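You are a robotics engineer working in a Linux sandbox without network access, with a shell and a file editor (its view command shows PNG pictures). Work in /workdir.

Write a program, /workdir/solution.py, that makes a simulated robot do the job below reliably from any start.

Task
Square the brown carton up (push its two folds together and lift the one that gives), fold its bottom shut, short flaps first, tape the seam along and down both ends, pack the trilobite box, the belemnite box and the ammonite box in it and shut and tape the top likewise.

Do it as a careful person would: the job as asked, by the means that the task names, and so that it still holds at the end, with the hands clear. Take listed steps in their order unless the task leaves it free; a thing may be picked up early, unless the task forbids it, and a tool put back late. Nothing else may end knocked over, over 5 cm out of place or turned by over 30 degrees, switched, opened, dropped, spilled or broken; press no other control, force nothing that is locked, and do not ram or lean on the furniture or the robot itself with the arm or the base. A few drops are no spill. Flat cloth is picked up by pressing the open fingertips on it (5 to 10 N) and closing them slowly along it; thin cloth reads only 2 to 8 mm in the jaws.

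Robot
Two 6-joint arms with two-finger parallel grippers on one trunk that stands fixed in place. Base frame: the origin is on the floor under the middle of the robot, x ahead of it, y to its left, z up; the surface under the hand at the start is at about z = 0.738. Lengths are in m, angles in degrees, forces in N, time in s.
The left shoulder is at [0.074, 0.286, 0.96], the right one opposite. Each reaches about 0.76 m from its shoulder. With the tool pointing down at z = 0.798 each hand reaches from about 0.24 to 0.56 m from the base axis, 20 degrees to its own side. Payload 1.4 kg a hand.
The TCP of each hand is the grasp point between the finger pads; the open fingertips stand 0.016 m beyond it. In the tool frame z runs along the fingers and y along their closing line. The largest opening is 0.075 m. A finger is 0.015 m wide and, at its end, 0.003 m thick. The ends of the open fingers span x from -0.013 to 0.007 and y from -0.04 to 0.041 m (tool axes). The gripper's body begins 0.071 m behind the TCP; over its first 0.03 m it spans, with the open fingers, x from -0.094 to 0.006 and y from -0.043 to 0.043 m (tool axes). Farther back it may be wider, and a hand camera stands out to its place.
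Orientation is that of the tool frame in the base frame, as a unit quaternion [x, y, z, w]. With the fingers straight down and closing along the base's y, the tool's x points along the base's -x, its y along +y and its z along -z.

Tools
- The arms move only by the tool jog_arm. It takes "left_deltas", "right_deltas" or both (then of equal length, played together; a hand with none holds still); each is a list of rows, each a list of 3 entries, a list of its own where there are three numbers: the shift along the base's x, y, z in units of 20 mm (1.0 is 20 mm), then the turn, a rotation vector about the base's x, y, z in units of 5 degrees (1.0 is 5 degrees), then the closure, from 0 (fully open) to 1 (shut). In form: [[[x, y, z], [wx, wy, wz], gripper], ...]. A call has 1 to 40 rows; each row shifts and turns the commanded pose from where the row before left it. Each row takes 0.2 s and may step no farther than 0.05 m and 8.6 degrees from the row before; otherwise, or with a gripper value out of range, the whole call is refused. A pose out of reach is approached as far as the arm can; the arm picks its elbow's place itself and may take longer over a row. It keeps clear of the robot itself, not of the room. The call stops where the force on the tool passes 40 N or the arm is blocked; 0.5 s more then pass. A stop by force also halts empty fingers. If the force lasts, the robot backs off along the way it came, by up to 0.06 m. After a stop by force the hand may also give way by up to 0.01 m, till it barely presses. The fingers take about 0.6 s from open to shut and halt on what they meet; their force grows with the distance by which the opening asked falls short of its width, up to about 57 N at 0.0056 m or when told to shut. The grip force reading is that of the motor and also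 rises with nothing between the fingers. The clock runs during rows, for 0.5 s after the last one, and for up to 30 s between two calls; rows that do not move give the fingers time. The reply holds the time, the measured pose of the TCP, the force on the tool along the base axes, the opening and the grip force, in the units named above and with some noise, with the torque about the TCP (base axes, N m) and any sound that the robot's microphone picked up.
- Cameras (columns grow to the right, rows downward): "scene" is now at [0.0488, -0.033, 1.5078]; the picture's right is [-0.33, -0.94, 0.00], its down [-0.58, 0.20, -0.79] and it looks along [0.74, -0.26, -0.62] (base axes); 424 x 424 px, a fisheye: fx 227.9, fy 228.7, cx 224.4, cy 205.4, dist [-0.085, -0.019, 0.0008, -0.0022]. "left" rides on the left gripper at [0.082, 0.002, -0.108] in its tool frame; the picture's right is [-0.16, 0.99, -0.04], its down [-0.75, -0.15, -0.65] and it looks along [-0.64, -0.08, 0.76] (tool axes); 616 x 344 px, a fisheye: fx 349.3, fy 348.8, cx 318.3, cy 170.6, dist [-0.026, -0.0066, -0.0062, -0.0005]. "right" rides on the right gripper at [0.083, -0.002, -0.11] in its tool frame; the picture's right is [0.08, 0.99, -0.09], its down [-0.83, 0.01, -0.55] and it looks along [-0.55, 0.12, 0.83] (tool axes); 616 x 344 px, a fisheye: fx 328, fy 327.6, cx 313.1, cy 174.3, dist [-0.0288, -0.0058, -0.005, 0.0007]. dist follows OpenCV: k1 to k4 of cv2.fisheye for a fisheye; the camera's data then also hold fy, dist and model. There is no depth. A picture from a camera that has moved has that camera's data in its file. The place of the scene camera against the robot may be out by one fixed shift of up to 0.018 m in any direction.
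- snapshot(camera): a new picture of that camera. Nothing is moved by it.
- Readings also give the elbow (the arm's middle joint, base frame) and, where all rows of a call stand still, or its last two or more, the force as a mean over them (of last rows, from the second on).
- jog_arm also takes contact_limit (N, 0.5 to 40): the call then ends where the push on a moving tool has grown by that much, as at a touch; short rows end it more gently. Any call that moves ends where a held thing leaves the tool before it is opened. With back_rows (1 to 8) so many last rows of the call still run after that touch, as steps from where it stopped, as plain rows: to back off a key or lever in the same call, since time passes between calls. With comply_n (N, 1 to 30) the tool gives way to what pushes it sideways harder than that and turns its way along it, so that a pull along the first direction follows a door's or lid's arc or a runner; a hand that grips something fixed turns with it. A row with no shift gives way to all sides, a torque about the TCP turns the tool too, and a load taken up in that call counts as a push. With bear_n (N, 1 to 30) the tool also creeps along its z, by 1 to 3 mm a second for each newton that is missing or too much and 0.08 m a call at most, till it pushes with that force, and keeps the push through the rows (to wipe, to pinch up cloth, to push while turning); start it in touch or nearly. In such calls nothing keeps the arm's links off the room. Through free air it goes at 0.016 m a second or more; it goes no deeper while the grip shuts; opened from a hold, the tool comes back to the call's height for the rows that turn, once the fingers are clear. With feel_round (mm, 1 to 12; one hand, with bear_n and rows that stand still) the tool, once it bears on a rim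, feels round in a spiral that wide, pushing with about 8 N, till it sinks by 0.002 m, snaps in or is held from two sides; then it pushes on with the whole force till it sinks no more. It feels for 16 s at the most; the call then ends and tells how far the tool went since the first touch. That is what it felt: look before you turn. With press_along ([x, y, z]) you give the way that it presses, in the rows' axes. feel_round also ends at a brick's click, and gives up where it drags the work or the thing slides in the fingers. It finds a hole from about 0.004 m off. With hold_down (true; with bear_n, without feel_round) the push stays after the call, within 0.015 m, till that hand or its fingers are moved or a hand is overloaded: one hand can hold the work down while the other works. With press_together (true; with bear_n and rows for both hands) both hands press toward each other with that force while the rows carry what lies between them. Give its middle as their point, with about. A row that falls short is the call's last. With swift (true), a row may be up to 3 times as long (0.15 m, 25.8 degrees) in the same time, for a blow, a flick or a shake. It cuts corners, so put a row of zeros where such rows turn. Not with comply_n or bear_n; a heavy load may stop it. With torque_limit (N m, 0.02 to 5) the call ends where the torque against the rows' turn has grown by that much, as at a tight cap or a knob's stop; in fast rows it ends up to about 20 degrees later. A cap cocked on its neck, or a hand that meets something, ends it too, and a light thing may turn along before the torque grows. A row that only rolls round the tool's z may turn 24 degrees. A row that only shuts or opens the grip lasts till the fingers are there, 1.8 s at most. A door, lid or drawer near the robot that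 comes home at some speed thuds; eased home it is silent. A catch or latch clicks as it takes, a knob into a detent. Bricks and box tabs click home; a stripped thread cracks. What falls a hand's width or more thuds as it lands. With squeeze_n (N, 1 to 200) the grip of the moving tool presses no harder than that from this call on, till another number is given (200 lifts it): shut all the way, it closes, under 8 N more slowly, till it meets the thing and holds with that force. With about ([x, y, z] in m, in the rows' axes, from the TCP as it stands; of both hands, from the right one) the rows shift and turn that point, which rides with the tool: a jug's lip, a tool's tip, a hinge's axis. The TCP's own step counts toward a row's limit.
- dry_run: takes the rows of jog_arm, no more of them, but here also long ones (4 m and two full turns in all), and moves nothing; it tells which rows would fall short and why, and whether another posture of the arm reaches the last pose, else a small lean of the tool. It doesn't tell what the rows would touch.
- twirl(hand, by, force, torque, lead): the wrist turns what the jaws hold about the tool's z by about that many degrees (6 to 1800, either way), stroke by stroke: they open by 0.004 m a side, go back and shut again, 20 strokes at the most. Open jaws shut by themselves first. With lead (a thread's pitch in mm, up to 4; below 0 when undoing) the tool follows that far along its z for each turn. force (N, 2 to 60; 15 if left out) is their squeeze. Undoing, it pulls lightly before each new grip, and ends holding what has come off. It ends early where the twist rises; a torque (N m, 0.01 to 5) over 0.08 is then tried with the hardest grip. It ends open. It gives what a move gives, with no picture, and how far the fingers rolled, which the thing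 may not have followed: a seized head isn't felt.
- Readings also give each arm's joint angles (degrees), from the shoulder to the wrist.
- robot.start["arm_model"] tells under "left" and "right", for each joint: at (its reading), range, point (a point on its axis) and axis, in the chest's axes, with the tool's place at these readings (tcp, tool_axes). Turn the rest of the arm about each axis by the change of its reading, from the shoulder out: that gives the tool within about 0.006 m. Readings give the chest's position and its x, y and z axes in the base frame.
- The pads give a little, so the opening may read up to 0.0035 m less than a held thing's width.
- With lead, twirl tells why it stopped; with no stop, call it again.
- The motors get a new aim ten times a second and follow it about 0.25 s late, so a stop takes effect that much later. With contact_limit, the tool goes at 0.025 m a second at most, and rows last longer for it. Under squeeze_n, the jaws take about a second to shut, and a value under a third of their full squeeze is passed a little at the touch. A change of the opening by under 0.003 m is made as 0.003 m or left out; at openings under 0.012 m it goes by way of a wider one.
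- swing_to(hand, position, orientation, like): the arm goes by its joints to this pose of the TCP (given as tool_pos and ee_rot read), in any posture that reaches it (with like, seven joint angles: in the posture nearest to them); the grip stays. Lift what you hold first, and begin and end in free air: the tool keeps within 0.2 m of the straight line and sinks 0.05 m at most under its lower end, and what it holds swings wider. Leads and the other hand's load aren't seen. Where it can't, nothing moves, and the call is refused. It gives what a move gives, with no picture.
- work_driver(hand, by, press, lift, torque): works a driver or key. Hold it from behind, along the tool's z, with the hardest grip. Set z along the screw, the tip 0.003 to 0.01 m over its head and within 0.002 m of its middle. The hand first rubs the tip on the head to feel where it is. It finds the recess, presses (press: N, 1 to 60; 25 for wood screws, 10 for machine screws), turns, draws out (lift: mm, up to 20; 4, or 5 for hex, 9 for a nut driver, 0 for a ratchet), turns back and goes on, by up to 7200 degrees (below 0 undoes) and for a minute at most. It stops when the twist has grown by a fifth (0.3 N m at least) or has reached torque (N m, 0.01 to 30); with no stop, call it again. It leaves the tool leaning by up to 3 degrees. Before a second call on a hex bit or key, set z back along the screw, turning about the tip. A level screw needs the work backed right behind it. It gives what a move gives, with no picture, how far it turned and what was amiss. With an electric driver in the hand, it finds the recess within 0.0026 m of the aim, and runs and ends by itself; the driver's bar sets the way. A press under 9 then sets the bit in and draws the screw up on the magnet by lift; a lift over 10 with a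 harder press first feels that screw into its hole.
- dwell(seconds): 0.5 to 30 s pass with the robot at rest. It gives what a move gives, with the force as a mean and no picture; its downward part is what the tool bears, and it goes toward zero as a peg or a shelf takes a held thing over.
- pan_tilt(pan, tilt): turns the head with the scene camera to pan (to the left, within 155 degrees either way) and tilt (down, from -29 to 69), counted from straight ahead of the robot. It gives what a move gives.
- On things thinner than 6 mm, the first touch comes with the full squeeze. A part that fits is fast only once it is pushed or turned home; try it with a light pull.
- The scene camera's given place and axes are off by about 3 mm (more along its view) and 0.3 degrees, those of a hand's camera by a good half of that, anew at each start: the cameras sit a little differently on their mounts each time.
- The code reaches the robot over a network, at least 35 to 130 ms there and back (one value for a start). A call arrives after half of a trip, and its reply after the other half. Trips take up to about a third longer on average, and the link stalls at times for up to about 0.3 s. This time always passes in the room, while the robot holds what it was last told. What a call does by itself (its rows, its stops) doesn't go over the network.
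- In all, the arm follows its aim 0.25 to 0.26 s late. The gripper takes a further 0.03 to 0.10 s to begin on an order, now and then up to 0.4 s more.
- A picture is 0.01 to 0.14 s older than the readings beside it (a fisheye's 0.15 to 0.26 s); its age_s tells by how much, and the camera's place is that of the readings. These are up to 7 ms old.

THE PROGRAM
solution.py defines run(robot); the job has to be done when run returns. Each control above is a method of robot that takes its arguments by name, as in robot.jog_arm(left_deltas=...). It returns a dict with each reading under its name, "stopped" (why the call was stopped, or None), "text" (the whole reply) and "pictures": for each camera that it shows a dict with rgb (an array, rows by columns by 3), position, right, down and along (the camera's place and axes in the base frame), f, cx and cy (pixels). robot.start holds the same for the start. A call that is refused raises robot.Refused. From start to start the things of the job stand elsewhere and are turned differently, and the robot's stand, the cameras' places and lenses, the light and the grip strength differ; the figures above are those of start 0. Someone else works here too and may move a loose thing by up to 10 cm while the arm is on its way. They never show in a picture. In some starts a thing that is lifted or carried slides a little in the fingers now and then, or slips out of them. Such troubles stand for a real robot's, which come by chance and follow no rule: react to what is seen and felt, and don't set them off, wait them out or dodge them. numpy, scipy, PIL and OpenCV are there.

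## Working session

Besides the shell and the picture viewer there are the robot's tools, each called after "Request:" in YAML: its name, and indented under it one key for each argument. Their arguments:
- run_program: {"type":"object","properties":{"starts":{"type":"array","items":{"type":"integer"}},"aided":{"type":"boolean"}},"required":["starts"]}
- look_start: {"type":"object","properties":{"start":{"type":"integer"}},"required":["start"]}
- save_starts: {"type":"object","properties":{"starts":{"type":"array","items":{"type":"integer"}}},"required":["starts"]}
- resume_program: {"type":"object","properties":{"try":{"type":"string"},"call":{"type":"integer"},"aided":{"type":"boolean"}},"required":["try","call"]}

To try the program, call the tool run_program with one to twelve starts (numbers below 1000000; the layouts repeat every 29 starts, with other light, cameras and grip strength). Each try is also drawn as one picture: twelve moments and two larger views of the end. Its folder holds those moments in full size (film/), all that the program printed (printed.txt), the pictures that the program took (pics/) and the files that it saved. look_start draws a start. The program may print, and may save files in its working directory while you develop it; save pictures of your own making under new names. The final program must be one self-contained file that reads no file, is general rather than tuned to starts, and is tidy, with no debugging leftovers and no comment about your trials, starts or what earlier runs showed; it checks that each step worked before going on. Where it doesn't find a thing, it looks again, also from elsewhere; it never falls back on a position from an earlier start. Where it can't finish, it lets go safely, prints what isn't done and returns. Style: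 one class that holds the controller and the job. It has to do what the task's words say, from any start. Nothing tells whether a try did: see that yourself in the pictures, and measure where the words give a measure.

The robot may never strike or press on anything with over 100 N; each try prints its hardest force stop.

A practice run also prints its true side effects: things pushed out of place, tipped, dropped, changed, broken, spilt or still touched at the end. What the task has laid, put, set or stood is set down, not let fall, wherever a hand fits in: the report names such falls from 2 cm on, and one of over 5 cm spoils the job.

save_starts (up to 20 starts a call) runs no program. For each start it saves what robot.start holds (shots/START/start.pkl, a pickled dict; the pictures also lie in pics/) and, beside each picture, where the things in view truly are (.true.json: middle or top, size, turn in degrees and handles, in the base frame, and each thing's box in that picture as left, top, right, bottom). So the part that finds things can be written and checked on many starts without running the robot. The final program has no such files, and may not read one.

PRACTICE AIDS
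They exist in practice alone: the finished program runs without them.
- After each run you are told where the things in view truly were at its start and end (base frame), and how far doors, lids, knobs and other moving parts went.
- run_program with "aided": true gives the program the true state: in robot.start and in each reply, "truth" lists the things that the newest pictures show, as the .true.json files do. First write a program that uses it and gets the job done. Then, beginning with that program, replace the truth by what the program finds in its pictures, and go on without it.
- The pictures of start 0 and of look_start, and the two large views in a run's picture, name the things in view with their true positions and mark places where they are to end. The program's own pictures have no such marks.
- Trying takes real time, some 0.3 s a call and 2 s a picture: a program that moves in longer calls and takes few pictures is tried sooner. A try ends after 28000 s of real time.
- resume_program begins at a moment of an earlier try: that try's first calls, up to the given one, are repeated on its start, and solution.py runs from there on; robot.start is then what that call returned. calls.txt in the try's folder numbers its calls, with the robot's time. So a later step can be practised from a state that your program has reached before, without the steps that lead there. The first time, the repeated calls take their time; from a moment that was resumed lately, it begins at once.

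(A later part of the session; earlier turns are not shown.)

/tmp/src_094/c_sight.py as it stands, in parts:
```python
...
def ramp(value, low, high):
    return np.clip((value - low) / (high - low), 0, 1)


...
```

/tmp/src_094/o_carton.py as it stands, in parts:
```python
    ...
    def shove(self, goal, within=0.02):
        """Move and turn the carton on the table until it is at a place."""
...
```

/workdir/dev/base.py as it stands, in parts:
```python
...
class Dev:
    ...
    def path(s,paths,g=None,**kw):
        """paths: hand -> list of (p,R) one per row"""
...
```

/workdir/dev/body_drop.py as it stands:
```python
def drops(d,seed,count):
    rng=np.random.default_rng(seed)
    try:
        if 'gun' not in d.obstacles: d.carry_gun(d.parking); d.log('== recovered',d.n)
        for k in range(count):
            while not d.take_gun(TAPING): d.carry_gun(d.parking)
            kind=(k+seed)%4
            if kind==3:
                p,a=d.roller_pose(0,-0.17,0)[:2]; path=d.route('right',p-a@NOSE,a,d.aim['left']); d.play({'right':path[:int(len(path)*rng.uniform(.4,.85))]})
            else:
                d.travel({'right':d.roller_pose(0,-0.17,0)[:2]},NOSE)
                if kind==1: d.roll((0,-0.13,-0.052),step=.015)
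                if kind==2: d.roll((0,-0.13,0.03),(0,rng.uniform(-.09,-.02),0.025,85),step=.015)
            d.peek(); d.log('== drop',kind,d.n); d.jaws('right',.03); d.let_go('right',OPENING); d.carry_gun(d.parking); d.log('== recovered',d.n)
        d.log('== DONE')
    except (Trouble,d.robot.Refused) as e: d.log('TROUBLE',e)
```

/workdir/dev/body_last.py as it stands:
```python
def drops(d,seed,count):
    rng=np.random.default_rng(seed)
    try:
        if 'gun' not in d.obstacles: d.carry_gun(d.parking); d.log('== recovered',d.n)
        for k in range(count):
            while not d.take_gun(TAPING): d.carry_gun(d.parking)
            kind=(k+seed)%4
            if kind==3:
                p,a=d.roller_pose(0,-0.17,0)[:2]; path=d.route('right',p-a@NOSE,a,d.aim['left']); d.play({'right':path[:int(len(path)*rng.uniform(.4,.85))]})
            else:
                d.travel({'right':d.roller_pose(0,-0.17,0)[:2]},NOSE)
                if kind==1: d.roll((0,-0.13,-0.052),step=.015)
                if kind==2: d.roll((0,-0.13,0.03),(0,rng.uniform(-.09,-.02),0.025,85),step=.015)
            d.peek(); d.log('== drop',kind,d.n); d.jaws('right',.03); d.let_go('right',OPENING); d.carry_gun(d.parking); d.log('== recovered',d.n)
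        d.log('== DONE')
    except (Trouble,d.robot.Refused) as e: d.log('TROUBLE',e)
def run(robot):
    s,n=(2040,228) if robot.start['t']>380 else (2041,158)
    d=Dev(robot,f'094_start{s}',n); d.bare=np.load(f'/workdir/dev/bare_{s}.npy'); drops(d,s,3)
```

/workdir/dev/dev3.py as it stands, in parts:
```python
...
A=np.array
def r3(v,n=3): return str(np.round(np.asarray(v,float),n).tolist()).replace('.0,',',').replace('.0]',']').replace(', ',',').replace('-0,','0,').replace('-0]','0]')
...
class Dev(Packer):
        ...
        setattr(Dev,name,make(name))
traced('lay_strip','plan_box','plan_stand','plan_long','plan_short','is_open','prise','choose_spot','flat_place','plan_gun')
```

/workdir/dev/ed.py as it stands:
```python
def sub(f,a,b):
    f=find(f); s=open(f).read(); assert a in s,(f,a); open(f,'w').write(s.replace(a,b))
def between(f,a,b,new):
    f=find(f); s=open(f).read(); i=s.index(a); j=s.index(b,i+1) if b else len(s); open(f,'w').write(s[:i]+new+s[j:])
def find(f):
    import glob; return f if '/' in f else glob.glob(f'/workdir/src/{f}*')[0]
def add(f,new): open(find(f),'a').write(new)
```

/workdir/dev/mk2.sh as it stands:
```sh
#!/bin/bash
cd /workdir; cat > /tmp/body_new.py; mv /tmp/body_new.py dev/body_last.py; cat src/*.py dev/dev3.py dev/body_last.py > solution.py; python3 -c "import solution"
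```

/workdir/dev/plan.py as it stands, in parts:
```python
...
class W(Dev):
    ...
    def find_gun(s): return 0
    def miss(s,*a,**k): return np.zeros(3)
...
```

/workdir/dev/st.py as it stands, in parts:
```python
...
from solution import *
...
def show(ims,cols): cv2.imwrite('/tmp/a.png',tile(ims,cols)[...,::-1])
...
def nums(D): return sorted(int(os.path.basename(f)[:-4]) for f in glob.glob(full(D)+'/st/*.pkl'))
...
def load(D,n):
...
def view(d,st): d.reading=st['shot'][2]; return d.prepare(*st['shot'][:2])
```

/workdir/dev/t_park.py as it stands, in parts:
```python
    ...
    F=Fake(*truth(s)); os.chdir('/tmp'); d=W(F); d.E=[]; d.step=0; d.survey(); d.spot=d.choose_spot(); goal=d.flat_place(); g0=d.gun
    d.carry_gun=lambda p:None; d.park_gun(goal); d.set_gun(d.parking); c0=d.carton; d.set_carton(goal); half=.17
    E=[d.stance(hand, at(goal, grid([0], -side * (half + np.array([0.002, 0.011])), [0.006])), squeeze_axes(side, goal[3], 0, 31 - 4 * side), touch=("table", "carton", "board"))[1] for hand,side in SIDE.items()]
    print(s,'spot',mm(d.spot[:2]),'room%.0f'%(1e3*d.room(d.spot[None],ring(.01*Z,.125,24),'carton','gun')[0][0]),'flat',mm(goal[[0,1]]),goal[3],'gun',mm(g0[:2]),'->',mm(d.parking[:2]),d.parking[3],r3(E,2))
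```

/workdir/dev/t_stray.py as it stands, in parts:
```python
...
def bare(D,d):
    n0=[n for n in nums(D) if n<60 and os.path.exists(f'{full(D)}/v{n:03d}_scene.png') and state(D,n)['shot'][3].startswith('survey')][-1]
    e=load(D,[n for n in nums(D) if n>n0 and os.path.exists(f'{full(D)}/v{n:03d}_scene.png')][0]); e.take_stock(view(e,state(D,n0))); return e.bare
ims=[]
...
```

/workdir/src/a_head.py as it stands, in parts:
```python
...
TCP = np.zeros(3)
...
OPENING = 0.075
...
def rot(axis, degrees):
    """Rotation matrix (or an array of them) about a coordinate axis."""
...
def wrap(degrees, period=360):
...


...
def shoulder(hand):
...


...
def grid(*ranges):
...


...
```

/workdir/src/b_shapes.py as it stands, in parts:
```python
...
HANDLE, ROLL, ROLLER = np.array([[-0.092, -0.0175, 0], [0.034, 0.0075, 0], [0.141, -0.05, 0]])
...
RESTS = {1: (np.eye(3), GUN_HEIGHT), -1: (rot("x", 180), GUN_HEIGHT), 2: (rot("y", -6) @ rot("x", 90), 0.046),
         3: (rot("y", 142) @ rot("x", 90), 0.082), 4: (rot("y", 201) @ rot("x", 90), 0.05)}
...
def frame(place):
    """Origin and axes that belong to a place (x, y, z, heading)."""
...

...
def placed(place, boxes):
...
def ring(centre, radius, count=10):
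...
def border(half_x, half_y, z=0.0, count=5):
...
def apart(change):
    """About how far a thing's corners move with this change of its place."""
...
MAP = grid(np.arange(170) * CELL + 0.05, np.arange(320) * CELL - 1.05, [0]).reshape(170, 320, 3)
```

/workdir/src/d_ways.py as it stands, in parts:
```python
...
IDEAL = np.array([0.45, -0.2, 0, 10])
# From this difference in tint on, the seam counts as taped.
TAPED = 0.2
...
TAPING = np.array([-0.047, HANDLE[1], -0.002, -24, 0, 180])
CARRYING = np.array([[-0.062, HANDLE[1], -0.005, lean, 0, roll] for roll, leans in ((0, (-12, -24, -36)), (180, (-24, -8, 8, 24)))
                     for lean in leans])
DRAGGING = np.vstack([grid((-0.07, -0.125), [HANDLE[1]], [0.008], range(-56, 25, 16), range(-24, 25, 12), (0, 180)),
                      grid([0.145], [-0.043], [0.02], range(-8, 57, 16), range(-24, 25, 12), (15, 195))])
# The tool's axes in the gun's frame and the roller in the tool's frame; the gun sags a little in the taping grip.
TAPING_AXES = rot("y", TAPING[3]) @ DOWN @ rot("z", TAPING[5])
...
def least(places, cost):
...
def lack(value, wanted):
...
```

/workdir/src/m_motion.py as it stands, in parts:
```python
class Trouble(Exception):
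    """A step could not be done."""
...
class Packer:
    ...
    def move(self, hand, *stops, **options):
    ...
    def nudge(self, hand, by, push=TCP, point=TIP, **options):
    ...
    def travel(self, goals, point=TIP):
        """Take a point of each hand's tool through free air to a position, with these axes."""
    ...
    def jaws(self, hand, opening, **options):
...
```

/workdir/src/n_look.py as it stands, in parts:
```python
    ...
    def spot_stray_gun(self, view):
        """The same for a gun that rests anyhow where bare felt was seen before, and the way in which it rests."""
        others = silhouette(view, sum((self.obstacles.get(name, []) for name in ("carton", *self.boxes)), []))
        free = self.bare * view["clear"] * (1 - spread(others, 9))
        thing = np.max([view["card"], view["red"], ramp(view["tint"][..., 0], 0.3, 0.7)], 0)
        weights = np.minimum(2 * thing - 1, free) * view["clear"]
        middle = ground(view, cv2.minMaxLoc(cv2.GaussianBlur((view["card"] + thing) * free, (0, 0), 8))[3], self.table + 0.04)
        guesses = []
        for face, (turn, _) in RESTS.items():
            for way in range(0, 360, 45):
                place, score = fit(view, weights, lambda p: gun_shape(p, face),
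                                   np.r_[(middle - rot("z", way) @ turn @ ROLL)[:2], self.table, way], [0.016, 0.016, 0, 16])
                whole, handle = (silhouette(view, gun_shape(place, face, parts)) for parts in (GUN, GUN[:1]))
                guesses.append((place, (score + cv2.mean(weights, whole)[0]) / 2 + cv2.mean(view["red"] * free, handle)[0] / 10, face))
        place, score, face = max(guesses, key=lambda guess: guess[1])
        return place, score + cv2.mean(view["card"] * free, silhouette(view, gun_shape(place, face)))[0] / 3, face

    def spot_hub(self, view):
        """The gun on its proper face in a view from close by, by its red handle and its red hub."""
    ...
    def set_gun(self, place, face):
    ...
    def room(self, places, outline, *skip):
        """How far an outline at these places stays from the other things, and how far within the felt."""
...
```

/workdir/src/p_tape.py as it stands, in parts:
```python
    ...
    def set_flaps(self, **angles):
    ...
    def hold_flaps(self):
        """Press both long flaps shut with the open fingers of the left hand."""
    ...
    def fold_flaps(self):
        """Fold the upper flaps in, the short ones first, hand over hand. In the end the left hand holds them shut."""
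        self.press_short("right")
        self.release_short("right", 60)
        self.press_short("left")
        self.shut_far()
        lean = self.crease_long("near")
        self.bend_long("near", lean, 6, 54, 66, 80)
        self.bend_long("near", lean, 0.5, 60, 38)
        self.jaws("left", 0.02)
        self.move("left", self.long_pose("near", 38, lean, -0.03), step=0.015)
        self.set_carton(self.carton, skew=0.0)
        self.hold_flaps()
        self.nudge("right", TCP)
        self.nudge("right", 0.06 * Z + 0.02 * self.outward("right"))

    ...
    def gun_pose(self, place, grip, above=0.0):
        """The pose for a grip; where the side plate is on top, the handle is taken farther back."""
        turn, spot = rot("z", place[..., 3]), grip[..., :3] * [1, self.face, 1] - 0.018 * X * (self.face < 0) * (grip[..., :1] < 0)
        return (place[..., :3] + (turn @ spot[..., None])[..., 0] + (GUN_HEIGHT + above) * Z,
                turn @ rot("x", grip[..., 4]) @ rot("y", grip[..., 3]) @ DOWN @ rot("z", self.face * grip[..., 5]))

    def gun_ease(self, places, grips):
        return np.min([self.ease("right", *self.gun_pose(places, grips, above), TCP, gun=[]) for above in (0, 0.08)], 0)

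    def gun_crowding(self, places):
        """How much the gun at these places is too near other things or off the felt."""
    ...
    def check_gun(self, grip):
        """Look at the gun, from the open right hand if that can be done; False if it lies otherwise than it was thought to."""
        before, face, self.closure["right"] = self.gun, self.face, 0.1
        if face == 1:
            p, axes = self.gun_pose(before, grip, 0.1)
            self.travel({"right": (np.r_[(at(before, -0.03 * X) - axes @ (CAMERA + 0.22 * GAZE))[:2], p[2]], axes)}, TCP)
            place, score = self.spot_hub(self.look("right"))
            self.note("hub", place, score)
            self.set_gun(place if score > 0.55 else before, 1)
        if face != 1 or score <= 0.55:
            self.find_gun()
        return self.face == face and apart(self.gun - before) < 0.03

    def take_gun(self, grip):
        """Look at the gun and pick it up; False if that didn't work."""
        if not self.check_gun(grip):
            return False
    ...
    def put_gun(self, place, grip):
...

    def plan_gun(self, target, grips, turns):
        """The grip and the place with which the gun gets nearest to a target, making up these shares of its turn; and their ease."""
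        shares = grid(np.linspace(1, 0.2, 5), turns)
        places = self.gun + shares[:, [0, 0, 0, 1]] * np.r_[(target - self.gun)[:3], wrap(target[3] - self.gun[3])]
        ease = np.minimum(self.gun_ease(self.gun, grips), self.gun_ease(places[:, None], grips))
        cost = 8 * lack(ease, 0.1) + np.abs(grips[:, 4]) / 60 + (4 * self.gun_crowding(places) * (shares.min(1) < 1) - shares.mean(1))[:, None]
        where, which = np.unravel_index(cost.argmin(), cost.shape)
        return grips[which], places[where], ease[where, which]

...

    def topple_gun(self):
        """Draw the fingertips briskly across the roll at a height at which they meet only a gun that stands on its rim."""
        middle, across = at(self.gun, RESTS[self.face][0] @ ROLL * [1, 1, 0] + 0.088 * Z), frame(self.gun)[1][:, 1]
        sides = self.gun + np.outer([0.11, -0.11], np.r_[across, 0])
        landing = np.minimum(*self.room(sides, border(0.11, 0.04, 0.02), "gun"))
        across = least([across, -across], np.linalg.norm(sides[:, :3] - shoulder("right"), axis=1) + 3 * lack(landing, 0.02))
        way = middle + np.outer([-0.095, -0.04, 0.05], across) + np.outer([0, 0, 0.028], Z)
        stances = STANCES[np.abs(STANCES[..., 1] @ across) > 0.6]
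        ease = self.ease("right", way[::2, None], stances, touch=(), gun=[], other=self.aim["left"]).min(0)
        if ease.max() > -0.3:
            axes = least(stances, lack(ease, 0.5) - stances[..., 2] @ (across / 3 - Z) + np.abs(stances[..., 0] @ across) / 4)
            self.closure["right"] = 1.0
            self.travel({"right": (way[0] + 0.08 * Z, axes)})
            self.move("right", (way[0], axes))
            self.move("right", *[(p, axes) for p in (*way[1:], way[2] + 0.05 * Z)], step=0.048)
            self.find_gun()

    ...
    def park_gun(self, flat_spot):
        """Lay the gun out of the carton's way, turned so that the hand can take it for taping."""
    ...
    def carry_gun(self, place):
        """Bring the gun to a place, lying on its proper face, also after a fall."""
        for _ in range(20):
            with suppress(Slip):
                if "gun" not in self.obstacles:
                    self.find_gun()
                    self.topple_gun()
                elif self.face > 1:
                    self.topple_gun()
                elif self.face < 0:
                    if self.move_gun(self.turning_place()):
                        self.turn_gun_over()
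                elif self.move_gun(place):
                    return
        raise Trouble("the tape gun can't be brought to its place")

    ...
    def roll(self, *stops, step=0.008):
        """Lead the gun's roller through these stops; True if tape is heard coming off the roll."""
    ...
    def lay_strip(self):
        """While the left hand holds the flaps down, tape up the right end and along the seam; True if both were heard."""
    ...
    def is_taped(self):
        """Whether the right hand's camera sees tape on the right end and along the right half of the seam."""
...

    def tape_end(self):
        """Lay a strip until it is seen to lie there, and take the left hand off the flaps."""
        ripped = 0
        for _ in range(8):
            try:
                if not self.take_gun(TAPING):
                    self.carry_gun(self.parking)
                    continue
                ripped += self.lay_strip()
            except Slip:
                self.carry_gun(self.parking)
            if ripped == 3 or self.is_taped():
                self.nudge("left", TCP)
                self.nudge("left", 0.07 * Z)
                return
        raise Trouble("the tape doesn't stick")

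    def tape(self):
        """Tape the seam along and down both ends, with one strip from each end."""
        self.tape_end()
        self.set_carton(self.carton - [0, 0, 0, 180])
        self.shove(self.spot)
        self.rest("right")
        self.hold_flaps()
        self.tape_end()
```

```bash
cd /workdir && cat dev/plan.py | cut -c1-260 | head -60; cat dev/all.sh
```

```text
"""plan.py starts : whole job on a kinematic fake with a world that follows the plan"""
from fake import *
from solution import *
class W(Dev):
    def look(s,camera='scene'): return None
    def track(s,*a,**k): s.set_carton(s.carton,**k); return 0
    def is_open(s,v): return s.step!=6
    def stripe(s,*a): return np.ones(11)*(s.step!=6)
    def find_gun(s): return 0
    def miss(s,*a,**k): return np.zeros(3)
    def peek(s,*a): pass
    def width(s,h): return max(Dev.width(s,h),s.held.get(h,0),.002) if hasattr(s,'held') else .075
    def pick_up(s,h,name,w,*a): s.held[h]=np.mean(w); return Dev.pick_up(s,h,name,w,*a)
    def let_go(s,h,o): Dev.let_go(s,h,o); s.held[h]=0
    def spot_boxes(s,*a): return {k:(v,.06) for k,v in s.boxes.items()}
    def note(s,*a):
        if isinstance(a[0],str) and a[0] in SIDE: s.E.append((s.step,'over'+a[0][0],a[1]))
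    def pose(s,h,point=TCP): return s.aimed(h,point) if h in s.aim else Dev.pose(s,h,point)
    def recognise(s,*g): s.set_carton(g[-1][0],**g[-1][1]._asdict()); return len(g)-1
    def survey(s):
        T=s.truth; s.held={}; s.table=T['brown carton']['centre'][2]-.002; P=lambda k,z=0,dy=0:np.r_[T[k]['centre'][:2],s.table+z,T[k]['yaw']+dy]
        c=P('brown carton',0,90); s.set_carton(np.r_[at(c,0,-.07,0),c[3]]); s.set_gun(P('red tape gun'))
        for k in SPECIMENS: s.set_box(k,P(k+' box',.044))
        l=P('carton leaflet',0,90); s.obstacles.update(table=placed([0,0,s.table,0],TABLE),board=placed(P('loan board'),BOARD),leaflet=placed(np.r_[at(l,-.0965,0,0),l[3]],LEAFLET))
        edge=max(.21,min(at(s.carton,CORNERS*FLAT[0][2])[:,0].min()+.01,.29)); s.felt=np.minimum(MAP[...,0]-edge,np.linalg.norm(MAP[...,:2]-s.gun[:2]-[.15,-.22],axis=-1)-.08).astype(np.float32)
        s.rest(*SIDE)
for n,i in (('plan_shove',0),('stance',1),('plan_box',0),('plan_stand',0)):
    def mk(n,i):
        def wrapped(s,*a,**k):
            r=getattr(Dev,n)(s,*a,**k); s.E.append((s.step,n.replace('plan_','')[:5]+(a[0][0] if n=='stance' else a[0][0] if n in('plan_short','plan_long') else r[1][0]+'R'*(r[3] is not None) if n=='plan_box' else r[1][0] if n=='plan_stand' else ''),r[i])); re
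        setattr(W,n,wrapped)
    mk(n,i)
def truth(s):
    st,T=shot(s)
    for o in range(1001,1021):
        if o%29==s: T={**shot(o)[1],**T}
    for D in glob.glob(f'/workdir/runs/*_start*/st'):
        if int(D.split('start')[1][:-3])%29==s and any(k not in T for k in('red tape gun','loan board','carton leaflet')):
            for f in glob.glob(D+'/1?.pkl')[:3]: T={**pickle.load(open(f,'rb'))['truth'],**T}
    c=T['brown carton']['centre']; B=A([T[k+' box']['centre'][:2] for k in SPECIMENS])
    T.setdefault('red tape gun',dict(centre=[c[0]+.03,c[1]-.38],yaw=0)); T.setdefault('carton leaflet',dict(centre=[c[0]+.34,c[1]-.08],yaw=-90)); T.setdefault('loan board',dict(centre=B.mean(0),yaw=heading(np.linalg.svd(B-B.mean(0))[2][1])))
    return st,{k:dict(v,name=k) for k,v in T.items()}
if __name__=='__main__':
  for s in map(int,sys.argv[1:]):
    try: F=Fake(*truth(s))
    except KeyError: continue
    os.makedirs(f'/tmp/fake/{s}',exist_ok=True); os.chdir(f'/tmp/fake/{s}'); d=W(F); d.E=[]; t=time.process_time(); err=''
    try:
        for d.step,(name,f) in enumerate(d.steps()):
            if not any(w in name for w in os.environ.get('SKIP','').split()): d.log('==',name); f()
    except Trouble as e: err=f'{name}: {e}'
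    import re; near={}
    for l in open('log.txt'):
        for k,v in re.findall(r"'(\w:[^']*)': (-\d+)",l):
            k=l.split()[2].split('<')[-1][:7]+k[:5]
            if int(v)<-6 and 'pick_up' not in k and k!='packl:boa': near[k]=min(near.get(k,0),int(v))
    print(s,mm(d.spot[[0,1]]),'t%.0f+%.0f'%(d.reading['t'],time.process_time()-t),'sh%d R%d'%(sum(e[1]=='shove' for e in d.E),sum('R' in e[1] for e in d.E)),*[f'{i}{n}{e:.2f}' for i,n,e in d.E if e<.12 and 'box' not in n or 'stand' in n and e<.15],*[f'{k}{v}' 
#!/bin/bash
cd /workdir; (dev/py dev/plan.py $(seq 0 2 28) > /tmp/p0.txt 2>&1 &  dev/py dev/plan.py $(seq 1 2 28) > /tmp/p1.txt 2>&1; wait); sort -n /tmp/p0.txt /tmp/p1.txt | cut -c1-${1:-170}
```

```bash
cd /workdir && cat > /tmp/e.py <<'E'
import sys; sys.path.insert(0,'/workdir/dev')
from ed import *
f='/workdir/dev/plan.py'
sub(f,"s.set_gun(P('red tape gun'))","s.set_gun(P('red tape gun'),1)")
sub(f,"    def find_gun(s): return 0\n","    def find_gun(s): return 0\n    def spot_hub(s,v): return s.gun,1\n    def roll(s,*a,**k): Dev.roll(s,*a,**k); return True\n")
sub(f,"np.linalg.norm(MAP[...,:2]-s.gun[:2]-[.15,-.22],axis=-1)-.08).astype(np.float32)\n","1).astype(np.float32)\n        if 'polishing cloth' in T: s.obstacles['clutter']=placed(np.r_[T['polishing cloth']['centre'][:2],s.table+.02,0],[(TCP,np.eye(3),A([.09,.09,.02]))])\n")
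sub(f,"('plan_stand',0)):","('plan_stand',0),('plan_gun',2)):")
sub(f,"'loan board','carton leaflet')):","'loan board','carton leaflet','polishing cloth')):")
sub('/workdir/dev/t_park.py',"d.park_gun(goal); d.set_gun(d.parking);","d.park_gun(goal); pg=d.plan_gun(d.parking,CARRYING,np.linspace(1,0,5)); d.set_gun(d.parking,1);")
sub('/workdir/dev/t_park.py',"r3(E,2))","r3(E,2),'grip',pg[0][[3,5]],'%.2f'%pg[2],'PART'*int(apart(pg[1]-d.parking)>.001))")
E
python3 /tmp/e.py; (dev/py dev/t_park.py $(seq 0 2 28) > /tmp/p0.txt 2>&1 & dev/py dev/t_park.py $(seq 1 2 28) > /tmp/p1.txt 2>&1; wait); sort -n /tmp/p0.txt /tmp/p1.txt | sed -E 's/ spot.* gun//' | cut -c1-100
```

```text
0 [444,-634] -> [474,-624] 20.0 [1,1] grip [-12.   0.] 0.67 
1 [401,-421] -> [411,-551] 20.0 [1,1] grip [-12.   0.] 1.00 
2 [378,-459] -> [388,-549] 20.0 [0.78,1] grip [-12.   0.] 1.00 
3 [495,-594] -> [465,-624] 20.0 [1,1] grip [-12.   0.] 1.00 
4 [569,-562] -> [459,-632] 20.0 [0.78,1] grip [-24.   0.] 1.00 
5 [294,-609] -> [304,-659] 20.0 [0.96,1] grip [-12.   0.] 1.00 
6 [284,-607] -> [314,-697] 20.0 [0.94,1] grip [-12.   0.] 1.00 
7 [393,-624] -> [383,-634] 10.0 [0.99,1] grip [-12.   0.] 1.00 
8 [401,-507] -> [411,-577] 20.0 [0.98,1] grip [-12.   0.] 1.00 
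9 [447,-530] -> [497,-560] 30.0 [0.85,0.84] grip [-12.   0.] 1.00 
10 [436,-598] -> [446,-648] 20.0 [0.65,1] grip [-12.   0.] 0.69 
11 [495,-502] -> [525,-532] 30.0 [0.88,0.92] grip [-12.   0.] 1.00 
12 [471,-661] -> [401,-691] 10.0 [0.75,1] grip [-12.   0.] 0.80 
13 [478,-421] -> [508,-531] 30.0 [0.79,1] grip [-12.   0.] 1.00 
14 [422,-466] -> [452,-556] 30.0 [1,0.98] grip [-12.   0.] 1.00 
15 [447,-665] -> [397,-695] 10.0 [1,1] grip [-12.   0.] 0.91 
16 [377,-512] -> [427,-542] 20.0 [1,0.66] grip [-12.   0.] 1.00 
17 [407,-552] -> [437,-622] 20.0 [1,0.95] grip [-12.   0.] 1.00 
18 [474,-428] -> [484,-538] 30.0 [1,1] grip [-12.   0.] 1.00 
19 [333,-550] -> [363,-620] 10.0 [1,1] grip [-12.   0.] 1.00 
20 [456,-521] -> [466,-591] 20.0 [1,0.91] grip [-12.   0.] 1.00 
21 [441,-618] -> [411,-688] 10.0 [0.93,1] grip [-12.   0.] 0.65 
22 [497,-643] -> [407,-693] 10.0 [1,1] grip [-12.   0.] 0.56 
23 [394,-518] -> [404,-588] 20.0 [1,1] grip [-12.   0.] 1.00 
24 [407,-495] -> [417,-565] 20.0 [1,0.93] grip [-12.   0.] 1.00 
25 [364,-517] -> [374,-607] 10.0 [0.86,1] grip [-12.   0.] 1.00 
26 [520,-552] -> [530,-542] 30.0 [1,1] grip [-12.   0.] 0.66 
27 [410,-554] -> [440,-604] 20.0 [1,0.93] grip [-12.   0.] 1.00 
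28 [423,-478] -> [433,-548] 20.0 [0.64,0.78] grip [-12.   0.] 1.00 
```

```bash
cd /workdir && (cat dev/body_drop.py; cat <<'E'
def run(robot):
    s,n=(2040,228) if robot.start['t']>380 else (2041,158)
    d=Dev(robot,f'094_start{s}',n); d.bare,d.obstacles['clutter']=pickle.load(open(f'/workdir/dev/bare_{s}.pkl','rb')); drops(d,s,5)
E
) | dev/mk2.sh; cd dev; python3 - <<'E'
import sys; sys.argv=sys.argv[:1]
src=open('t_stray.py').read().split('ims=[]')[0].replace('return e.bare','return e.bare,e.obstacles["clutter"]'); exec(src)
for s in (2040,2041): pickle.dump(bare(f'094_start{s}',None),open(f'/workdir/dev/bare_{s}.pkl','wb'))
E
sed -i 's/| cut -c1-130/| grep -v "let_go\\|turn_over\\|note hub.* \\.9" | cut -c1-120/' gl
```

```text
(no output)
```

Request:
resume_program:
  try: "094_start2041"
  call: 158
  aided: true

```text
start 2041: the program ran to its end; ended at 652 s after 143 calls; force stops 0; side effects: none; picture: runs/097_start2041/film.png
truly, at the start (base frame, m): brown carton middle [0.416, -0.108, 0.735], turned -110.0 degrees; trilobite box middle [0.287, 0.093, 0.76], turned -77.0 degrees; brown carton inside top [0.379, -0.094, 0.806], turned -110.0 degrees; belemnite box middle [0.367, 0.122, 0.76], turned -37.0 degrees; ammonite box middle [0.451, 0.127, 0.76], turned -83.0 degrees; loan board middle [0.373, 0.118, 0.739], turned 104.0 degrees; brown carton back bottom flap middle [0.291, -0.211, 0.743], turned to 0.0 degrees (shut 90.0, open 0.0); brown carton front bottom flap middle [0.34, -0.08, 0.735], turned to 0.0 degrees (shut 90.0, open 0.0); brown carton left bottom flap middle [0.354, -0.053, 0.741], turned to 0.0 degrees (shut 90.0, open 0.0); brown carton back wall middle [0.368, -0.239, 0.743], turned to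 178.0 degrees (shut 90.0, open 0.0); brown carton left wall middle [0.426, -0.08, 0.741], turned to 2.0 degrees (shut 90.0, open 0.0); brown carton back top flap middle [0.444, -0.267, 0.743], turned to 0.0 degrees (shut 90.0, open 0.0); brown carton front top flap middle [0.492, -0.136, 0.735], turned to 0.0 degrees (shut 90.0, open 0.0); brown carton left top flap middle [0.499, -0.106, 0.741], turned to 0.0 degrees (shut 90.0, open 0.0)
truly, at the end (base frame, m): brown carton middle [0.181, -0.156, 0.844], turned -87.0 degrees; trilobite box middle [0.287, 0.093, 0.76], turned -77.0 degrees; belemnite box middle [0.367, 0.122, 0.76], turned -37.0 degrees; ammonite box middle [0.451, 0.127, 0.76], turned -83.0 degrees; brown carton back top flap middle [0.332, -0.148, 0.768], turned to -8.7 degrees (shut 90.0, open 0.0); brown carton back wall middle [0.324, -0.149, 0.849], turned to 90.1 degrees (shut 90.0, open 0.0); brown carton left top flap middle [0.25, -0.051, 0.769], turned to 0.8 degrees (shut 90.0, open 0.0); brown carton left wall middle [0.248, -0.051, 0.846], turned to 89.9 degrees (shut 90.0, open 0.0); brown carton left bottom flap middle [0.248, -0.086, 0.89], turned to 86.9 degrees (shut 90.0, open 0.0); brown carton back bottom flap middle [0.294, -0.15, 0.915], turned to 51.8 degrees (shut 90.0, open 0.0); loan board middle [0.373, 0.118, 0.739], turned 104.0 degrees; brown carton front top flap middle [0.188, -0.155, 0.763], turned to 6.9 degrees (shut 90.0, open 0.0); brown carton right bottom flap middle [0.254, -0.219, 0.89], turned to 86.9 degrees (shut 90.0, open 0.0); brown carton front bottom flap middle [0.206, -0.155, 0.913], turned to 51.8 degrees (shut 90.0, open 0.0); carton leaflet middle [0.768, -0.157, 0.866], turned -82.0 degrees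; red tape gun middle [0.623, -0.423, 0.762], turned -169.0 degrees
truly, parts that move: brown carton back bottom flap turns from 90 (shut) to 0 (open) degrees: 0 at the start, 0 to 90.3 on the way, 51.8 at the end; brown carton front bottom flap turns from 90 (shut) to 0 (open) degrees: 0 at the start, 0 to 90.3 on the way, 51.8 at the end; brown carton left bottom flap turns from 90 (shut) to 0 (open) degrees: 0 at the start, 0 to 90 on the way, 86.9 at the end; brown carton back wall turns from 90 (shut) to 0 (open) degrees: 178 at the start, 87.4 to 178 on the way, 90.1 at the end; brown carton left wall turns from 90 (shut) to 0 (open) degrees: 2 at the start, 2 to 92.6 on the way, 89.9 at the end; brown carton back top flap turns from 90 (shut) to 0 (open) degrees: 0 at the start, -22.6 to 1.4 on the way, -8.7 at the end; brown carton front top flap turns from 90 (shut) to 0 (open) degrees: 0 at the start, 0 to 12.9 on the way, 6.9 at the end; brown carton left top flap turns from 90 (shut) to 0 (open) degrees: 0 at the start, 0 to 1 on the way, 0.8 at the end
```

```bash
cd /workdir && dev/gl 097 | head -100
```

```text
 note gun [.64,-.556,-32.5] .886 4
163 t319 topple<carry r [648,-495,912] e[10,1,14] w0 gun=[710,-470,762,126,0]
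 note gun [.714,-.472,128] .868 1
! plan ([-62,-18,-5,24,0,180] [490,-610,20] -11.4) 
! plan ([145,-43,20,24,-24,195] [582,-472,128] .065) 
168 t336 jaws<drag r [664,-326,785] e[5,5,3] w24 gun=[711,-472,762,123,0]
 STOP row 8 (right hand): the held thing left the tool; the commanded pose is now the measured one 
172 t342 drag<move l [448,-142,891] e[0,3,-7] F[-1,2,-19] w45 C=[394,-191,848,-4,89] fbf=53 lw=93 ftf=13 ltf=1 gun=[696,
 note gun [.696,-.471,138] .897 1
! plan ([-62,-18,-5,24,0,180] [490,-610,20] -10.7) 
! plan ([145,-43,20,24,-24,195] [476,-471,138] .24) 
 STOP row 1 (right hand): the held thing left the tool; the commanded pose is now the measured one 
182 t365 jaws<drag l [442,-146,892] e[-5,-1,-7] F[-1,2,-19] w45 C=[392,-191,849,-4,90] btf=-1 ftf=10 lea=[771,-166,866,-
 STOP row 9 (right hand): the held thing left the tool; the commanded pose is now the measured one 
186 t372 drag<move l [439,-139,882] e[-9,6,-17] F[0,2,-18] w45 C=[325,-166,847,-18,92] bbf=54 lbf=89 lw=92 btf=-23 ftf=8
 note gun [.659,-.464,144] .810 1
! plan ([-62,-18,-5,24,0,180] [490,-610,20] -9.23) 
! plan ([145,-43,20,8,0,195] [571,-464,144] .546) 
193 t391 jaws<drag r [565,-339,778] e[-2,5,-3] w24 gun=[658,-464,762,145,1]
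 STOP row 6 (right hand): the held thing left the tool; the commanded pose is now the measured one 
197 t397 drag<move l [434,-139,881] e[-14,5,-18] F[0,1,-19] w45 C=[321,-164,847,-17,91] bbf=53 lbf=88 rbf=88 gun=[640,-4
 note gun [.644,-.431,173] .783 1
! plan ([-62,-18,-5,24,0,180] [490,-610,20] -8.23) 
! plan ([145,-43,20,8,0,195] [424,-431,173] .656) 
204 t414 jaws<drag r [506,-364,781] e[0,6,-1] w32 gun=[645,-414,762,178,0]
 STOP row 5 (right hand): the held thing left the tool; the commanded pose is now the measured one 
208 t420 drag<move l [432,-138,879] e[-16,6,-20] F[1,1,-19] w45 C=[316,-163,847,-17,91] fbf=52 lbf=87 lw=90 rbf=87 gun=[
 note gun [.641,-.417,182.5] .661 1
! plan ([-62,-18,-5,24,0,180] [490,-610,20] -7.97) 
! plan ([145,-43,20,8,0,195] [429,-474,182] .597) 
215 t437 jaws<drag r [494,-375,781] e[-1,6,-1] w35 gun=[638,-414,762,-179,0]
 STOP row 5 (right hand): the held thing left the tool; the commanded pose is now the measured one 
219 t443 drag<move l [429,-137,876] e[-19,8,-22] F[1,1,-19] w45 C=[312,-161,847,-17,91] bbf=52 gun=[633,-418,762,-174,0]
 note gun [.636,-.421,187] .680 1
! plan ([-62,-18,-5,24,0,180] [490,-610,20] -7.76) 
! plan ([145,-43,20,8,0,195] [466,-466,187] 1) 
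 STOP row 5 (right hand): the held thing left the tool; the commanded pose is now the measured one 
 STOP row 4 (left hand): the arm was blocked; the commanded pose is now the measured one 
232 t468 drag<move l [390,-80,777] e[-57,65,-122] F[0,-1,-3] w45 C=[252,-152,846,3,88] btf=-9 ftf=7 rtf=0 gun=[623,-423,
 note gun [.607,-.404,7] .587 4
 note gun [.607,-.401,7] .579 4
 note gun [.607,-.404,7] .592 4
 note gun [.607,-.404,7] .592 4
 note gun [.607,-.404,7] .587 4
 note gun [.607,-.404,7] .597 4
 note gun [.607,-.404,7] .588 4
 note gun [.607,-.404,7] .590 4
 note gun [.607,-.404,7] .590 4
 note gun [.607,-.404,7] .586 4
 note gun [.607,-.404,7] .586 4
 note gun [.606,-.402,7] .592 4
 note gun [.607,-.404,7] .592 4
 note gun [.607,-.404,7] .589 4
TROUBLE the tape gun can't be brought to its place
```

```bash
cd /workdir
cat > /tmp/e.py <<'E'
import sys; sys.path.insert(0,'/workdir/dev')
from ed import *
between('d_','DRAGGING =',"# The tool's axes in the gun's frame",'''# The lying gun is dragged by its handle or from behind its roller; the standing one by the top of its roll.
DRAGGING = {face: grid([turn[0] @ ROLL], [0], [0.07], range(-40, 41, 10), (-10, 0, 10), (0, 180)) if face > 1 else
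            np.vstack([grid((-0.07, -0.125), [HANDLE[1]], [0.008], range(-56, 25, 16), range(-24, 25, 12), (0, 180)),
                       grid([0.125], [-0.042], [0.02], range(-8, 57, 16), range(-24, 25, 12), (15, 195))])
            for face, (turn, _) in RESTS.items()}
''')
sub('p_','rot("z", self.face * grip[..., 5]))','rot("z", np.sign(self.face) * grip[..., 5]))')
sub('p_','''        return np.min([self.ease("right", *self.gun_pose(places, grips, above), TCP, gun=[]) for above in (0, 0.08)], 0)''','''        return np.min([self.ease("right", *self.gun_pose(places, grips, above), TCP, ("table", "clutter"), opening=0.05, gun=[])
                       for above in (0, 0.08)], 0)''')
between('p_','    def plan_gun','    def topple_gun','''    def plan_carry(self, target):
        """The grip and the place with which the gun gets nearest to a target in one go, and their ease."""
        shares = grid(np.linspace(1, 0.2, 5), np.linspace(1, 0, 5))
        places = self.gun + shares[:, [0, 0, 0, 1]] * np.r_[(target - self.gun)[:3], wrap(target[3] - self.gun[3])]
        ease = np.minimum(self.gun_ease(self.gun, CARRYING), self.gun_ease(places[:, None], CARRYING))
        cost = 8 * lack(ease, 0.1) + (4 * self.gun_crowding(places) * (shares.min(1) < 1) - shares.mean(1))[:, None]
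        where, which = np.unravel_index(cost.argmin(), cost.shape)
        return CARRYING[which], places[where], ease[where, which]

    def plan_drag(self):
        """The same for dragging it in front of the right arm, past the other things."""
        grips = DRAGGING[self.face]
        grips = grips[np.argsort(lack(self.gun_ease(self.gun, grips), 0.4) + np.abs(grips[:, 3:5]) @ [0.001, 0.005])[:8]]
        places = self.gun + np.linspace(0, 1, 7)[:, None, None] * np.c_[ring(TCP, 0.22, 24), np.zeros(24)]
        ease = np.minimum.accumulate(self.gun_ease(places[:, :, None], grips))
        crowding = np.cumsum([self.gun_crowding(row) for row in places], 0)
        far = np.linalg.norm(places[..., :2] - shoulder("right")[:2] - [0.27, -0.2], axis=-1)
        cost = 2 * lack(ease, 0.4) + np.abs(grips[:, 4]) / 300 + (0.4 * crowding + far)[..., None]
        cost[0] = np.inf
        *where, which = np.unravel_index(cost.argmin(), cost.shape)
        return grips[which], places[tuple(where)], ease[tuple(where)][which]

    def move_gun(self, target):
        """Bring the lying gun nearer to a place; True if it is then seen to lie there."""
        grip, place, ease = self.plan_carry(target)
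        if ease > -0.1:
            if self.take_gun(grip):
                self.put_gun(place, grip)
                return apart(place - target) < 0.025 and self.check_gun(grip)
        elif not self.drag_gun():
            raise Trouble("the tape gun is out of reach")
        return False

    def drag_gun(self):
        """Take hold of the gun where the hand can reach it, and drag it nearer; False if it can't be reached."""
        grip, place, ease = self.plan_drag()
        if ease < -0.2:
            return False
        self.closure["right"] = 0.0
        self.travel({"right": self.gun_pose(self.gun, grip, 0.07)}, TCP)
        self.move("right", self.gun_pose(self.gun, grip), point=TCP, step=0.015)
        self.jaws("right", 0.012, squeeze_n=15)
        self.move("right", self.gun_pose(place, grip), point=TCP, step=0.015)
        self.jaws("right", OPENING)
        self.nudge("right", 0.08 * Z)
        self.set_gun(place, self.face)
        self.find_gun()
        return True

''')
sub('p_','''(p, axes) for p in (*way[1:], way[2] + 0.05 * Z)], step=0.048)
            self.find_gun()''','''(p, axes) for p in (*way[1:], way[2] + 0.05 * Z)], step=0.048)
        self.find_gun()''')
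sub('p_','+ 3 * lack(landing, 0.02))','+ 2 * lack(landing, 0.02) - [0.04, 0])')
sub('p_','''200):
            self.find_gun()
''','''200):
            self.topple_gun()
''')
sub('p_','''                    self.find_gun()
                    self.topple_gun()
                elif self.face > 1:
                    self.topple_gun()
''','''                    self.find_gun()
                elif self.face > 1:
                    if np.linalg.norm((self.gun[:3] - shoulder("right"))[:2]) > 0.46:
                        self.drag_gun()
                    self.topple_gun()
''')
between('p_','    def tape_end','    def tape(self)','''    def release_flaps(self):
        self.nudge("left", TCP)
        self.nudge("left", 0.07 * Z)

    def tape_end(self, rest):
        """Lay a strip until it is seen to lie there, and let go of the flaps. Without that strip they would rest at this angle."""
        ripped = 0
        for _ in range(8):
            held = self.carton
            with suppress(Slip):
                if self.take_gun(TAPING):
                    ripped += self.lay_strip()
                    if ripped == 3 or self.is_taped():
                        return self.release_flaps()
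                    continue
            self.carry_gun(self.parking)
            if apart(self.carton - held) > 0.02 or np.linalg.norm(self.miss("left")) > 0.02:
                self.release_flaps()
                self.set_flaps(near=rest, far=rest)
                self.shove(self.spot, 0.04)
                self.hold_flaps()
        raise Trouble("the tape doesn't stick")

''')
sub('p_','''        self.tape_end()
        self.set_carton''','''        self.tape_end(50)
        self.set_carton''')
sub('p_','''        self.hold_flaps()
        self.tape_end()''','''        self.hold_flaps()
        self.tape_end(90)''')
sub('/workdir/dev/dev3.py',"'plan_gun')","'plan_carry','plan_drag')")
sub('/workdir/dev/plan.py',"'plan_gun'","'plan_carry'")
sub('/workdir/dev/t_park.py',"plan_gun(d.parking,CARRYING,np.linspace(1,0,5))","plan_carry(d.parking)")
E
python3 /tmp/e.py; dev/re; sed -i 's/grep -v "let_go/grep -v "plan_carry.* -[0-9][0-9.]*) \\|let_go/' dev/gl
```

```text
(no output)
```

Request:
resume_program:
  try: "094_start2041"
  call: 158
  aided: true

```text
start 2041: the program ran to its end; ended at 393 s after 35 calls; force stops 0; side effects: loan back bottom is still touched; loan front bottom is still touched; picture: runs/098_start2041/film.png
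truly, at the start (base frame, m): brown carton middle [0.416, -0.108, 0.735], turned -110.0 degrees; trilobite box middle [0.287, 0.093, 0.76], turned -77.0 degrees; brown carton inside top [0.379, -0.094, 0.806], turned -110.0 degrees; belemnite box middle [0.367, 0.122, 0.76], turned -37.0 degrees; ammonite box middle [0.451, 0.127, 0.76], turned -83.0 degrees; loan board middle [0.373, 0.118, 0.739], turned 104.0 degrees; brown carton back bottom flap middle [0.291, -0.211, 0.743], turned to 0.0 degrees (shut 90.0, open 0.0); brown carton front bottom flap middle [0.34, -0.08, 0.735], turned to 0.0 degrees (shut 90.0, open 0.0); brown carton left bottom flap middle [0.354, -0.053, 0.741], turned to 0.0 degrees (shut 90.0, open 0.0); brown carton back wall middle [0.368, -0.239, 0.743], turned to 178.0 degrees (shut 90.0, open 0.0); brown carton left wall middle [0.426, -0.08, 0.741], turned to 2.0 degrees (shut 90.0, open 0.0); brown carton back top flap middle [0.444, -0.267, 0.743], turned to 0.0 degrees (shut 90.0, open 0.0); brown carton front top flap middle [0.492, -0.136, 0.735], turned to 0.0 degrees (shut 90.0, open 0.0); brown carton left top flap middle [0.499, -0.106, 0.741], turned to 0.0 degrees (shut 90.0, open 0.0)
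truly, at the end (base frame, m): brown carton middle [0.367, -0.214, 0.847], turned -78.0 degrees; trilobite box middle [0.287, 0.093, 0.76], turned -77.0 degrees; brown carton inside top [0.437, -0.199, 0.887], turned -78.0 degrees; belemnite box middle [0.367, 0.122, 0.76], turned -37.0 degrees; ammonite box middle [0.451, 0.127, 0.76], turned -83.0 degrees; brown carton left bottom flap middle [0.422, -0.138, 0.889], turned to 90.0 degrees (shut 90.0, open 0.0); brown carton back bottom flap middle [0.474, -0.198, 0.893], turned to 90.3 degrees (shut 90.0, open 0.0); brown carton front bottom flap middle [0.402, -0.206, 0.893], turned to 90.3 degrees (shut 90.0, open 0.0); brown carton left wall middle [0.416, -0.102, 0.847], turned to 87.2 degrees (shut 90.0, open 0.0); brown carton back wall middle [0.509, -0.19, 0.848], turned to 92.8 degrees (shut 90.0, open 0.0); brown carton right bottom flap middle [0.453, -0.266, 0.889], turned to 90.0 degrees (shut 90.0, open 0.0); brown carton left top flap middle [0.417, -0.102, 0.77], turned to 0.1 degrees (shut 90.0, open 0.0); brown carton back top flap middle [0.517, -0.188, 0.767], turned to -13.6 degrees (shut 90.0, open 0.0); brown carton front top flap middle [0.376, -0.212, 0.767], turned to 15.0 degrees (shut 90.0, open 0.0); brown carton right wall middle [0.459, -0.302, 0.848], turned to 87.2 degrees (shut 90.0, open 0.0); brown carton right top flap middle [0.459, -0.301, 0.77], turned to 1.3 degrees (shut 90.0, open 0.0)
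truly, parts that move: brown carton back bottom flap turns from 90 (shut) to 0 (open) degrees: 0 at the start, 0 to 90.3 on the way, 90.3 at the end; brown carton front bottom flap turns from 90 (shut) to 0 (open) degrees: 0 at the start, 0 to 90.3 on the way, 90.3 at the end; brown carton left bottom flap turns from 90 (shut) to 0 (open) degrees: 0 at the start, 0 to 90 on the way, 90 at the end; brown carton back wall turns from 90 (shut) to 0 (open) degrees: 178 at the start, 92.5 to 178 on the way, 92.8 at the end; brown carton left wall turns from 90 (shut) to 0 (open) degrees: 2 at the start, 2 to 87.5 on the way, 87.2 at the end; brown carton back top flap turns from 90 (shut) to 0 (open) degrees: 0 at the start, -13.9 to 2.1 on the way, -13.6 at the end; brown carton front top flap turns from 90 (shut) to 0 (open) degrees: 0 at the start, -0.4 to 15.3 on the way, 15 at the end; brown carton left top flap turns from 90 (shut) to 0 (open) degrees: 0 at the start, 0 to 0.1 on the way, 0.1 at the end
```

```bash
cd /workdir && dev/gl 098 | head -90
```

```text
 note gun [.64,-.556,-32.5] .887 4
! plan_drag ([-34,0,70,-40,0,0] [449,-446,-32] 1) 
163 t320 jaws<drag r [610,-535,828] e[-1,3,-3] w54 gun=[638,-552,782,147,90]
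164 t323 drag<carry r [423,-430,834] e[2,-2,2] w54 gun=[451,-448,783,147,90]
165 t324 jaws<drag r [421,-429,832] e[1,-1,0] w75 gun=[451,-448,782,147,90]
 note gun [.453,-.452,329] .860 4
171 t337 topple<carry r [453,-391,897] e[3,0,-2] w0 C=[457,-198,849,12,90] lw=87 btf=2 gun=[483,-403,787,154,66]
 note gun [.415,-.44,219] .564 4
175 t349 topple<carry r [372,-342,814] e[-10,3,-7] w0 gun=[477,-349,762,-167,0]
 note gun [.438,-.397,309] .547 4
 note gun [.431,-.397,285] .433 4
 note gun [.448,-.397,320] .604 4
 note gun [.4,-.355,143] .521 3
 note gun [.399,-.356,142] .539 3
 note gun [.412,-.353,118] .494 3
 note gun [.4,-.355,143] .521 3
TROUBLE the tape gun isn't to be seen
```

```bash
cd /workdir/dev && ls ../runs/098*/st | sort -n | tr '\n' ' '; python3 t_stray.py 098/2041:168,173,177,187; python3 - <<'E'
from st import *
d=load('098',168); d.set_gun(np.array([.453,-.452,d.table,329]),4); across=frame(d.gun)[1][:,1]
sides=d.gun+np.outer([.11,-.11],np.r_[across,0]); print(sides,d.room(sides,border(.11,.04,.02),'gun'),d.parking)
E
```

```text
160.pkl 168.pkl 173.pkl 178.pkl 180.pkl 182.pkl 187.pkl 189.pkl 191.pkl 193.pkl 2041 168 [453,-452,733,329] 0.86 4 true ('[451,-448,782,147,90]', 166) 2.4s
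2041 173 [415,-440,733,219] 0.56 4 true ('[483,-403,787,154,66]', 171) 2.3s
[[  0.50965419  -0.3577116    0.73275143 329.        ]
 [  0.39634581  -0.5462884    0.73275143 329.        ]] (array([0.00353096, 0.07030761]), array([ 0.08960903, -0.01546872], dtype=float32)) [ 0.49       -0.6105      0.73275143 20.        ]Traceback (most recent call last):
  File "/workdir/dev/t_stray.py", line 10, in <module>
    d=load(D,n); st=state(D,n); d.set_carton(d.carton)
  File "/workdir/dev/st.py", line 14, in load
    st=state(D,n)
  File "/workdir/dev/st.py", line 12, in state
    def state(D,n): return pickle.load(open(f'{full(D)}/st/{n}.pkl','rb'))
                                       ~~~~^^^^^^^^^^^^^^^^^^^^^^^^^^^^^^
FileNotFoundError: [Errno 2] No such file or directory: '/workdir/runs/098_start2041/st/177.pkl'
```

View /tmp/a.png

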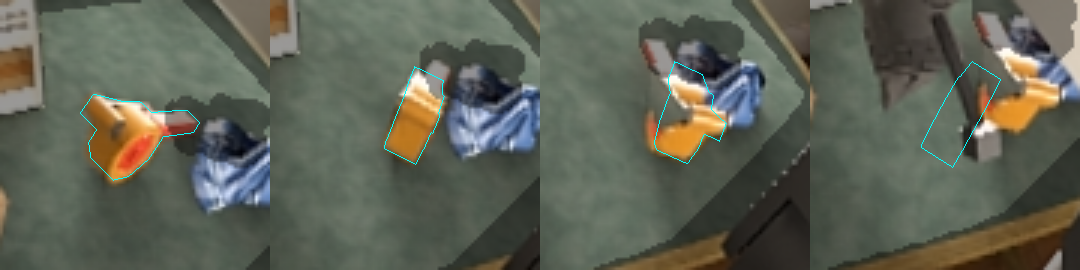

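```bash
cd /workdir/dev && python3 t_stray.py 098/2041:173,178,187 | cut -c1-60 && python3 - <<'E'
from st import *
a=cv2.imread('/tmp/a.png')[...,::-1]; ims=[a[:,i*270:i*270+270] for i in range(3)]
M=[]
for D in ('094_start2041','094_start2034','094_start2040','093_start2035'):
    d=load(D,nums(D)[-1]); M.append(np.dstack([(d.felt>0)*200+0]*3)[::-1,::-1][20:150,50:])
show(ims+[np.vstack(M[:2]),np.vstack(M[2:])],5)
E
```

```text
2041 173 [415,-440,733,219] 0.56 4 true ('[483,-403,787,154,
2041 178 [438,-397,733,309] 0.55 4 true ('[477,-349,762,-167
2041 187 [437,-397,733,306] 0.55 4 true ('[477,-349,762,-167
```

View /tmp/a.png

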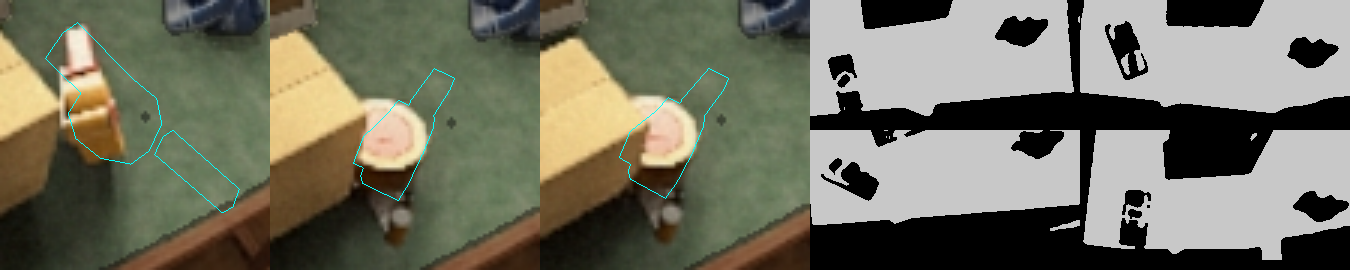

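```bash
cd /workdir && cat > /tmp/e.py <<'E'
import sys; sys.path.insert(0,'/workdir/dev')
from ed import *
sub('n_','ramp(view["tint"][..., 0], 0.3, 0.7)], 0)','ramp(view["tint"][..., 0], 0.2, 0.6) * (1 - view["felt"])], 0)')
sub('d_','# From this difference in tint on','''# Where the right hand reaches the gun however it is turned.
HANDY = np.array([0.37, -0.57])
# From this difference in tint on''')
sub('p_','shoulder("right")[:2] - [0.27, -0.2], axis=-1)','HANDY, axis=-1)')
sub('p_','np.linalg.norm((self.gun[:3] - shoulder("right"))[:2]) > 0.46','np.linalg.norm(self.gun[:2] - HANDY) > 0.1')
between('p_','        landing = np.minimum(','        way = middle','''        things, felt = self.room(sides, border(0.11, 0.04, 0.02), "gun")
        across = least([across, -across], np.linalg.norm(sides[:, :2] - HANDY, axis=1) + 5 * lack(things, 0.04) + 2 * lack(felt, 0) - [0.04, 0])
''')
E
python3 /tmp/e.py; dev/re; cd dev; python3 t_stray.py 098/2041:173,178 094/2041:160,164 096/2040:397,401 093/2035:179 | cut -c1-80
```

```text
2041 173 [493,-400,733,334] 0.87 4 true ('[483,-403,787,154,66]', 171) 2.4s
2041 178 [368,-331,733,144] 0.61 3 true ('[477,-349,762,-167,0]', 176) 2.4s
2041 160 [638,-555,733,-32] 0.88 4 true ('[499,-371,885,77,91]', 150) 2.3s
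2041 164 [599,252,733,238] 0.43 3 true ('[499,-371,885,77,91]', 150) 2.4s
2040 397 [432,-601,740,129] 0.92 3 true ('[466,-653,790,125,90]', 395) 2.3s
2040 401 [371,-660,740,134] 0.65 3 true ('[427,-685,790,148,90]', 399) 2.2s
2035 179 [135,-403,743,16] 0.33 3 true ('[287,-649,808,19,1]', 169) 2.4s
```

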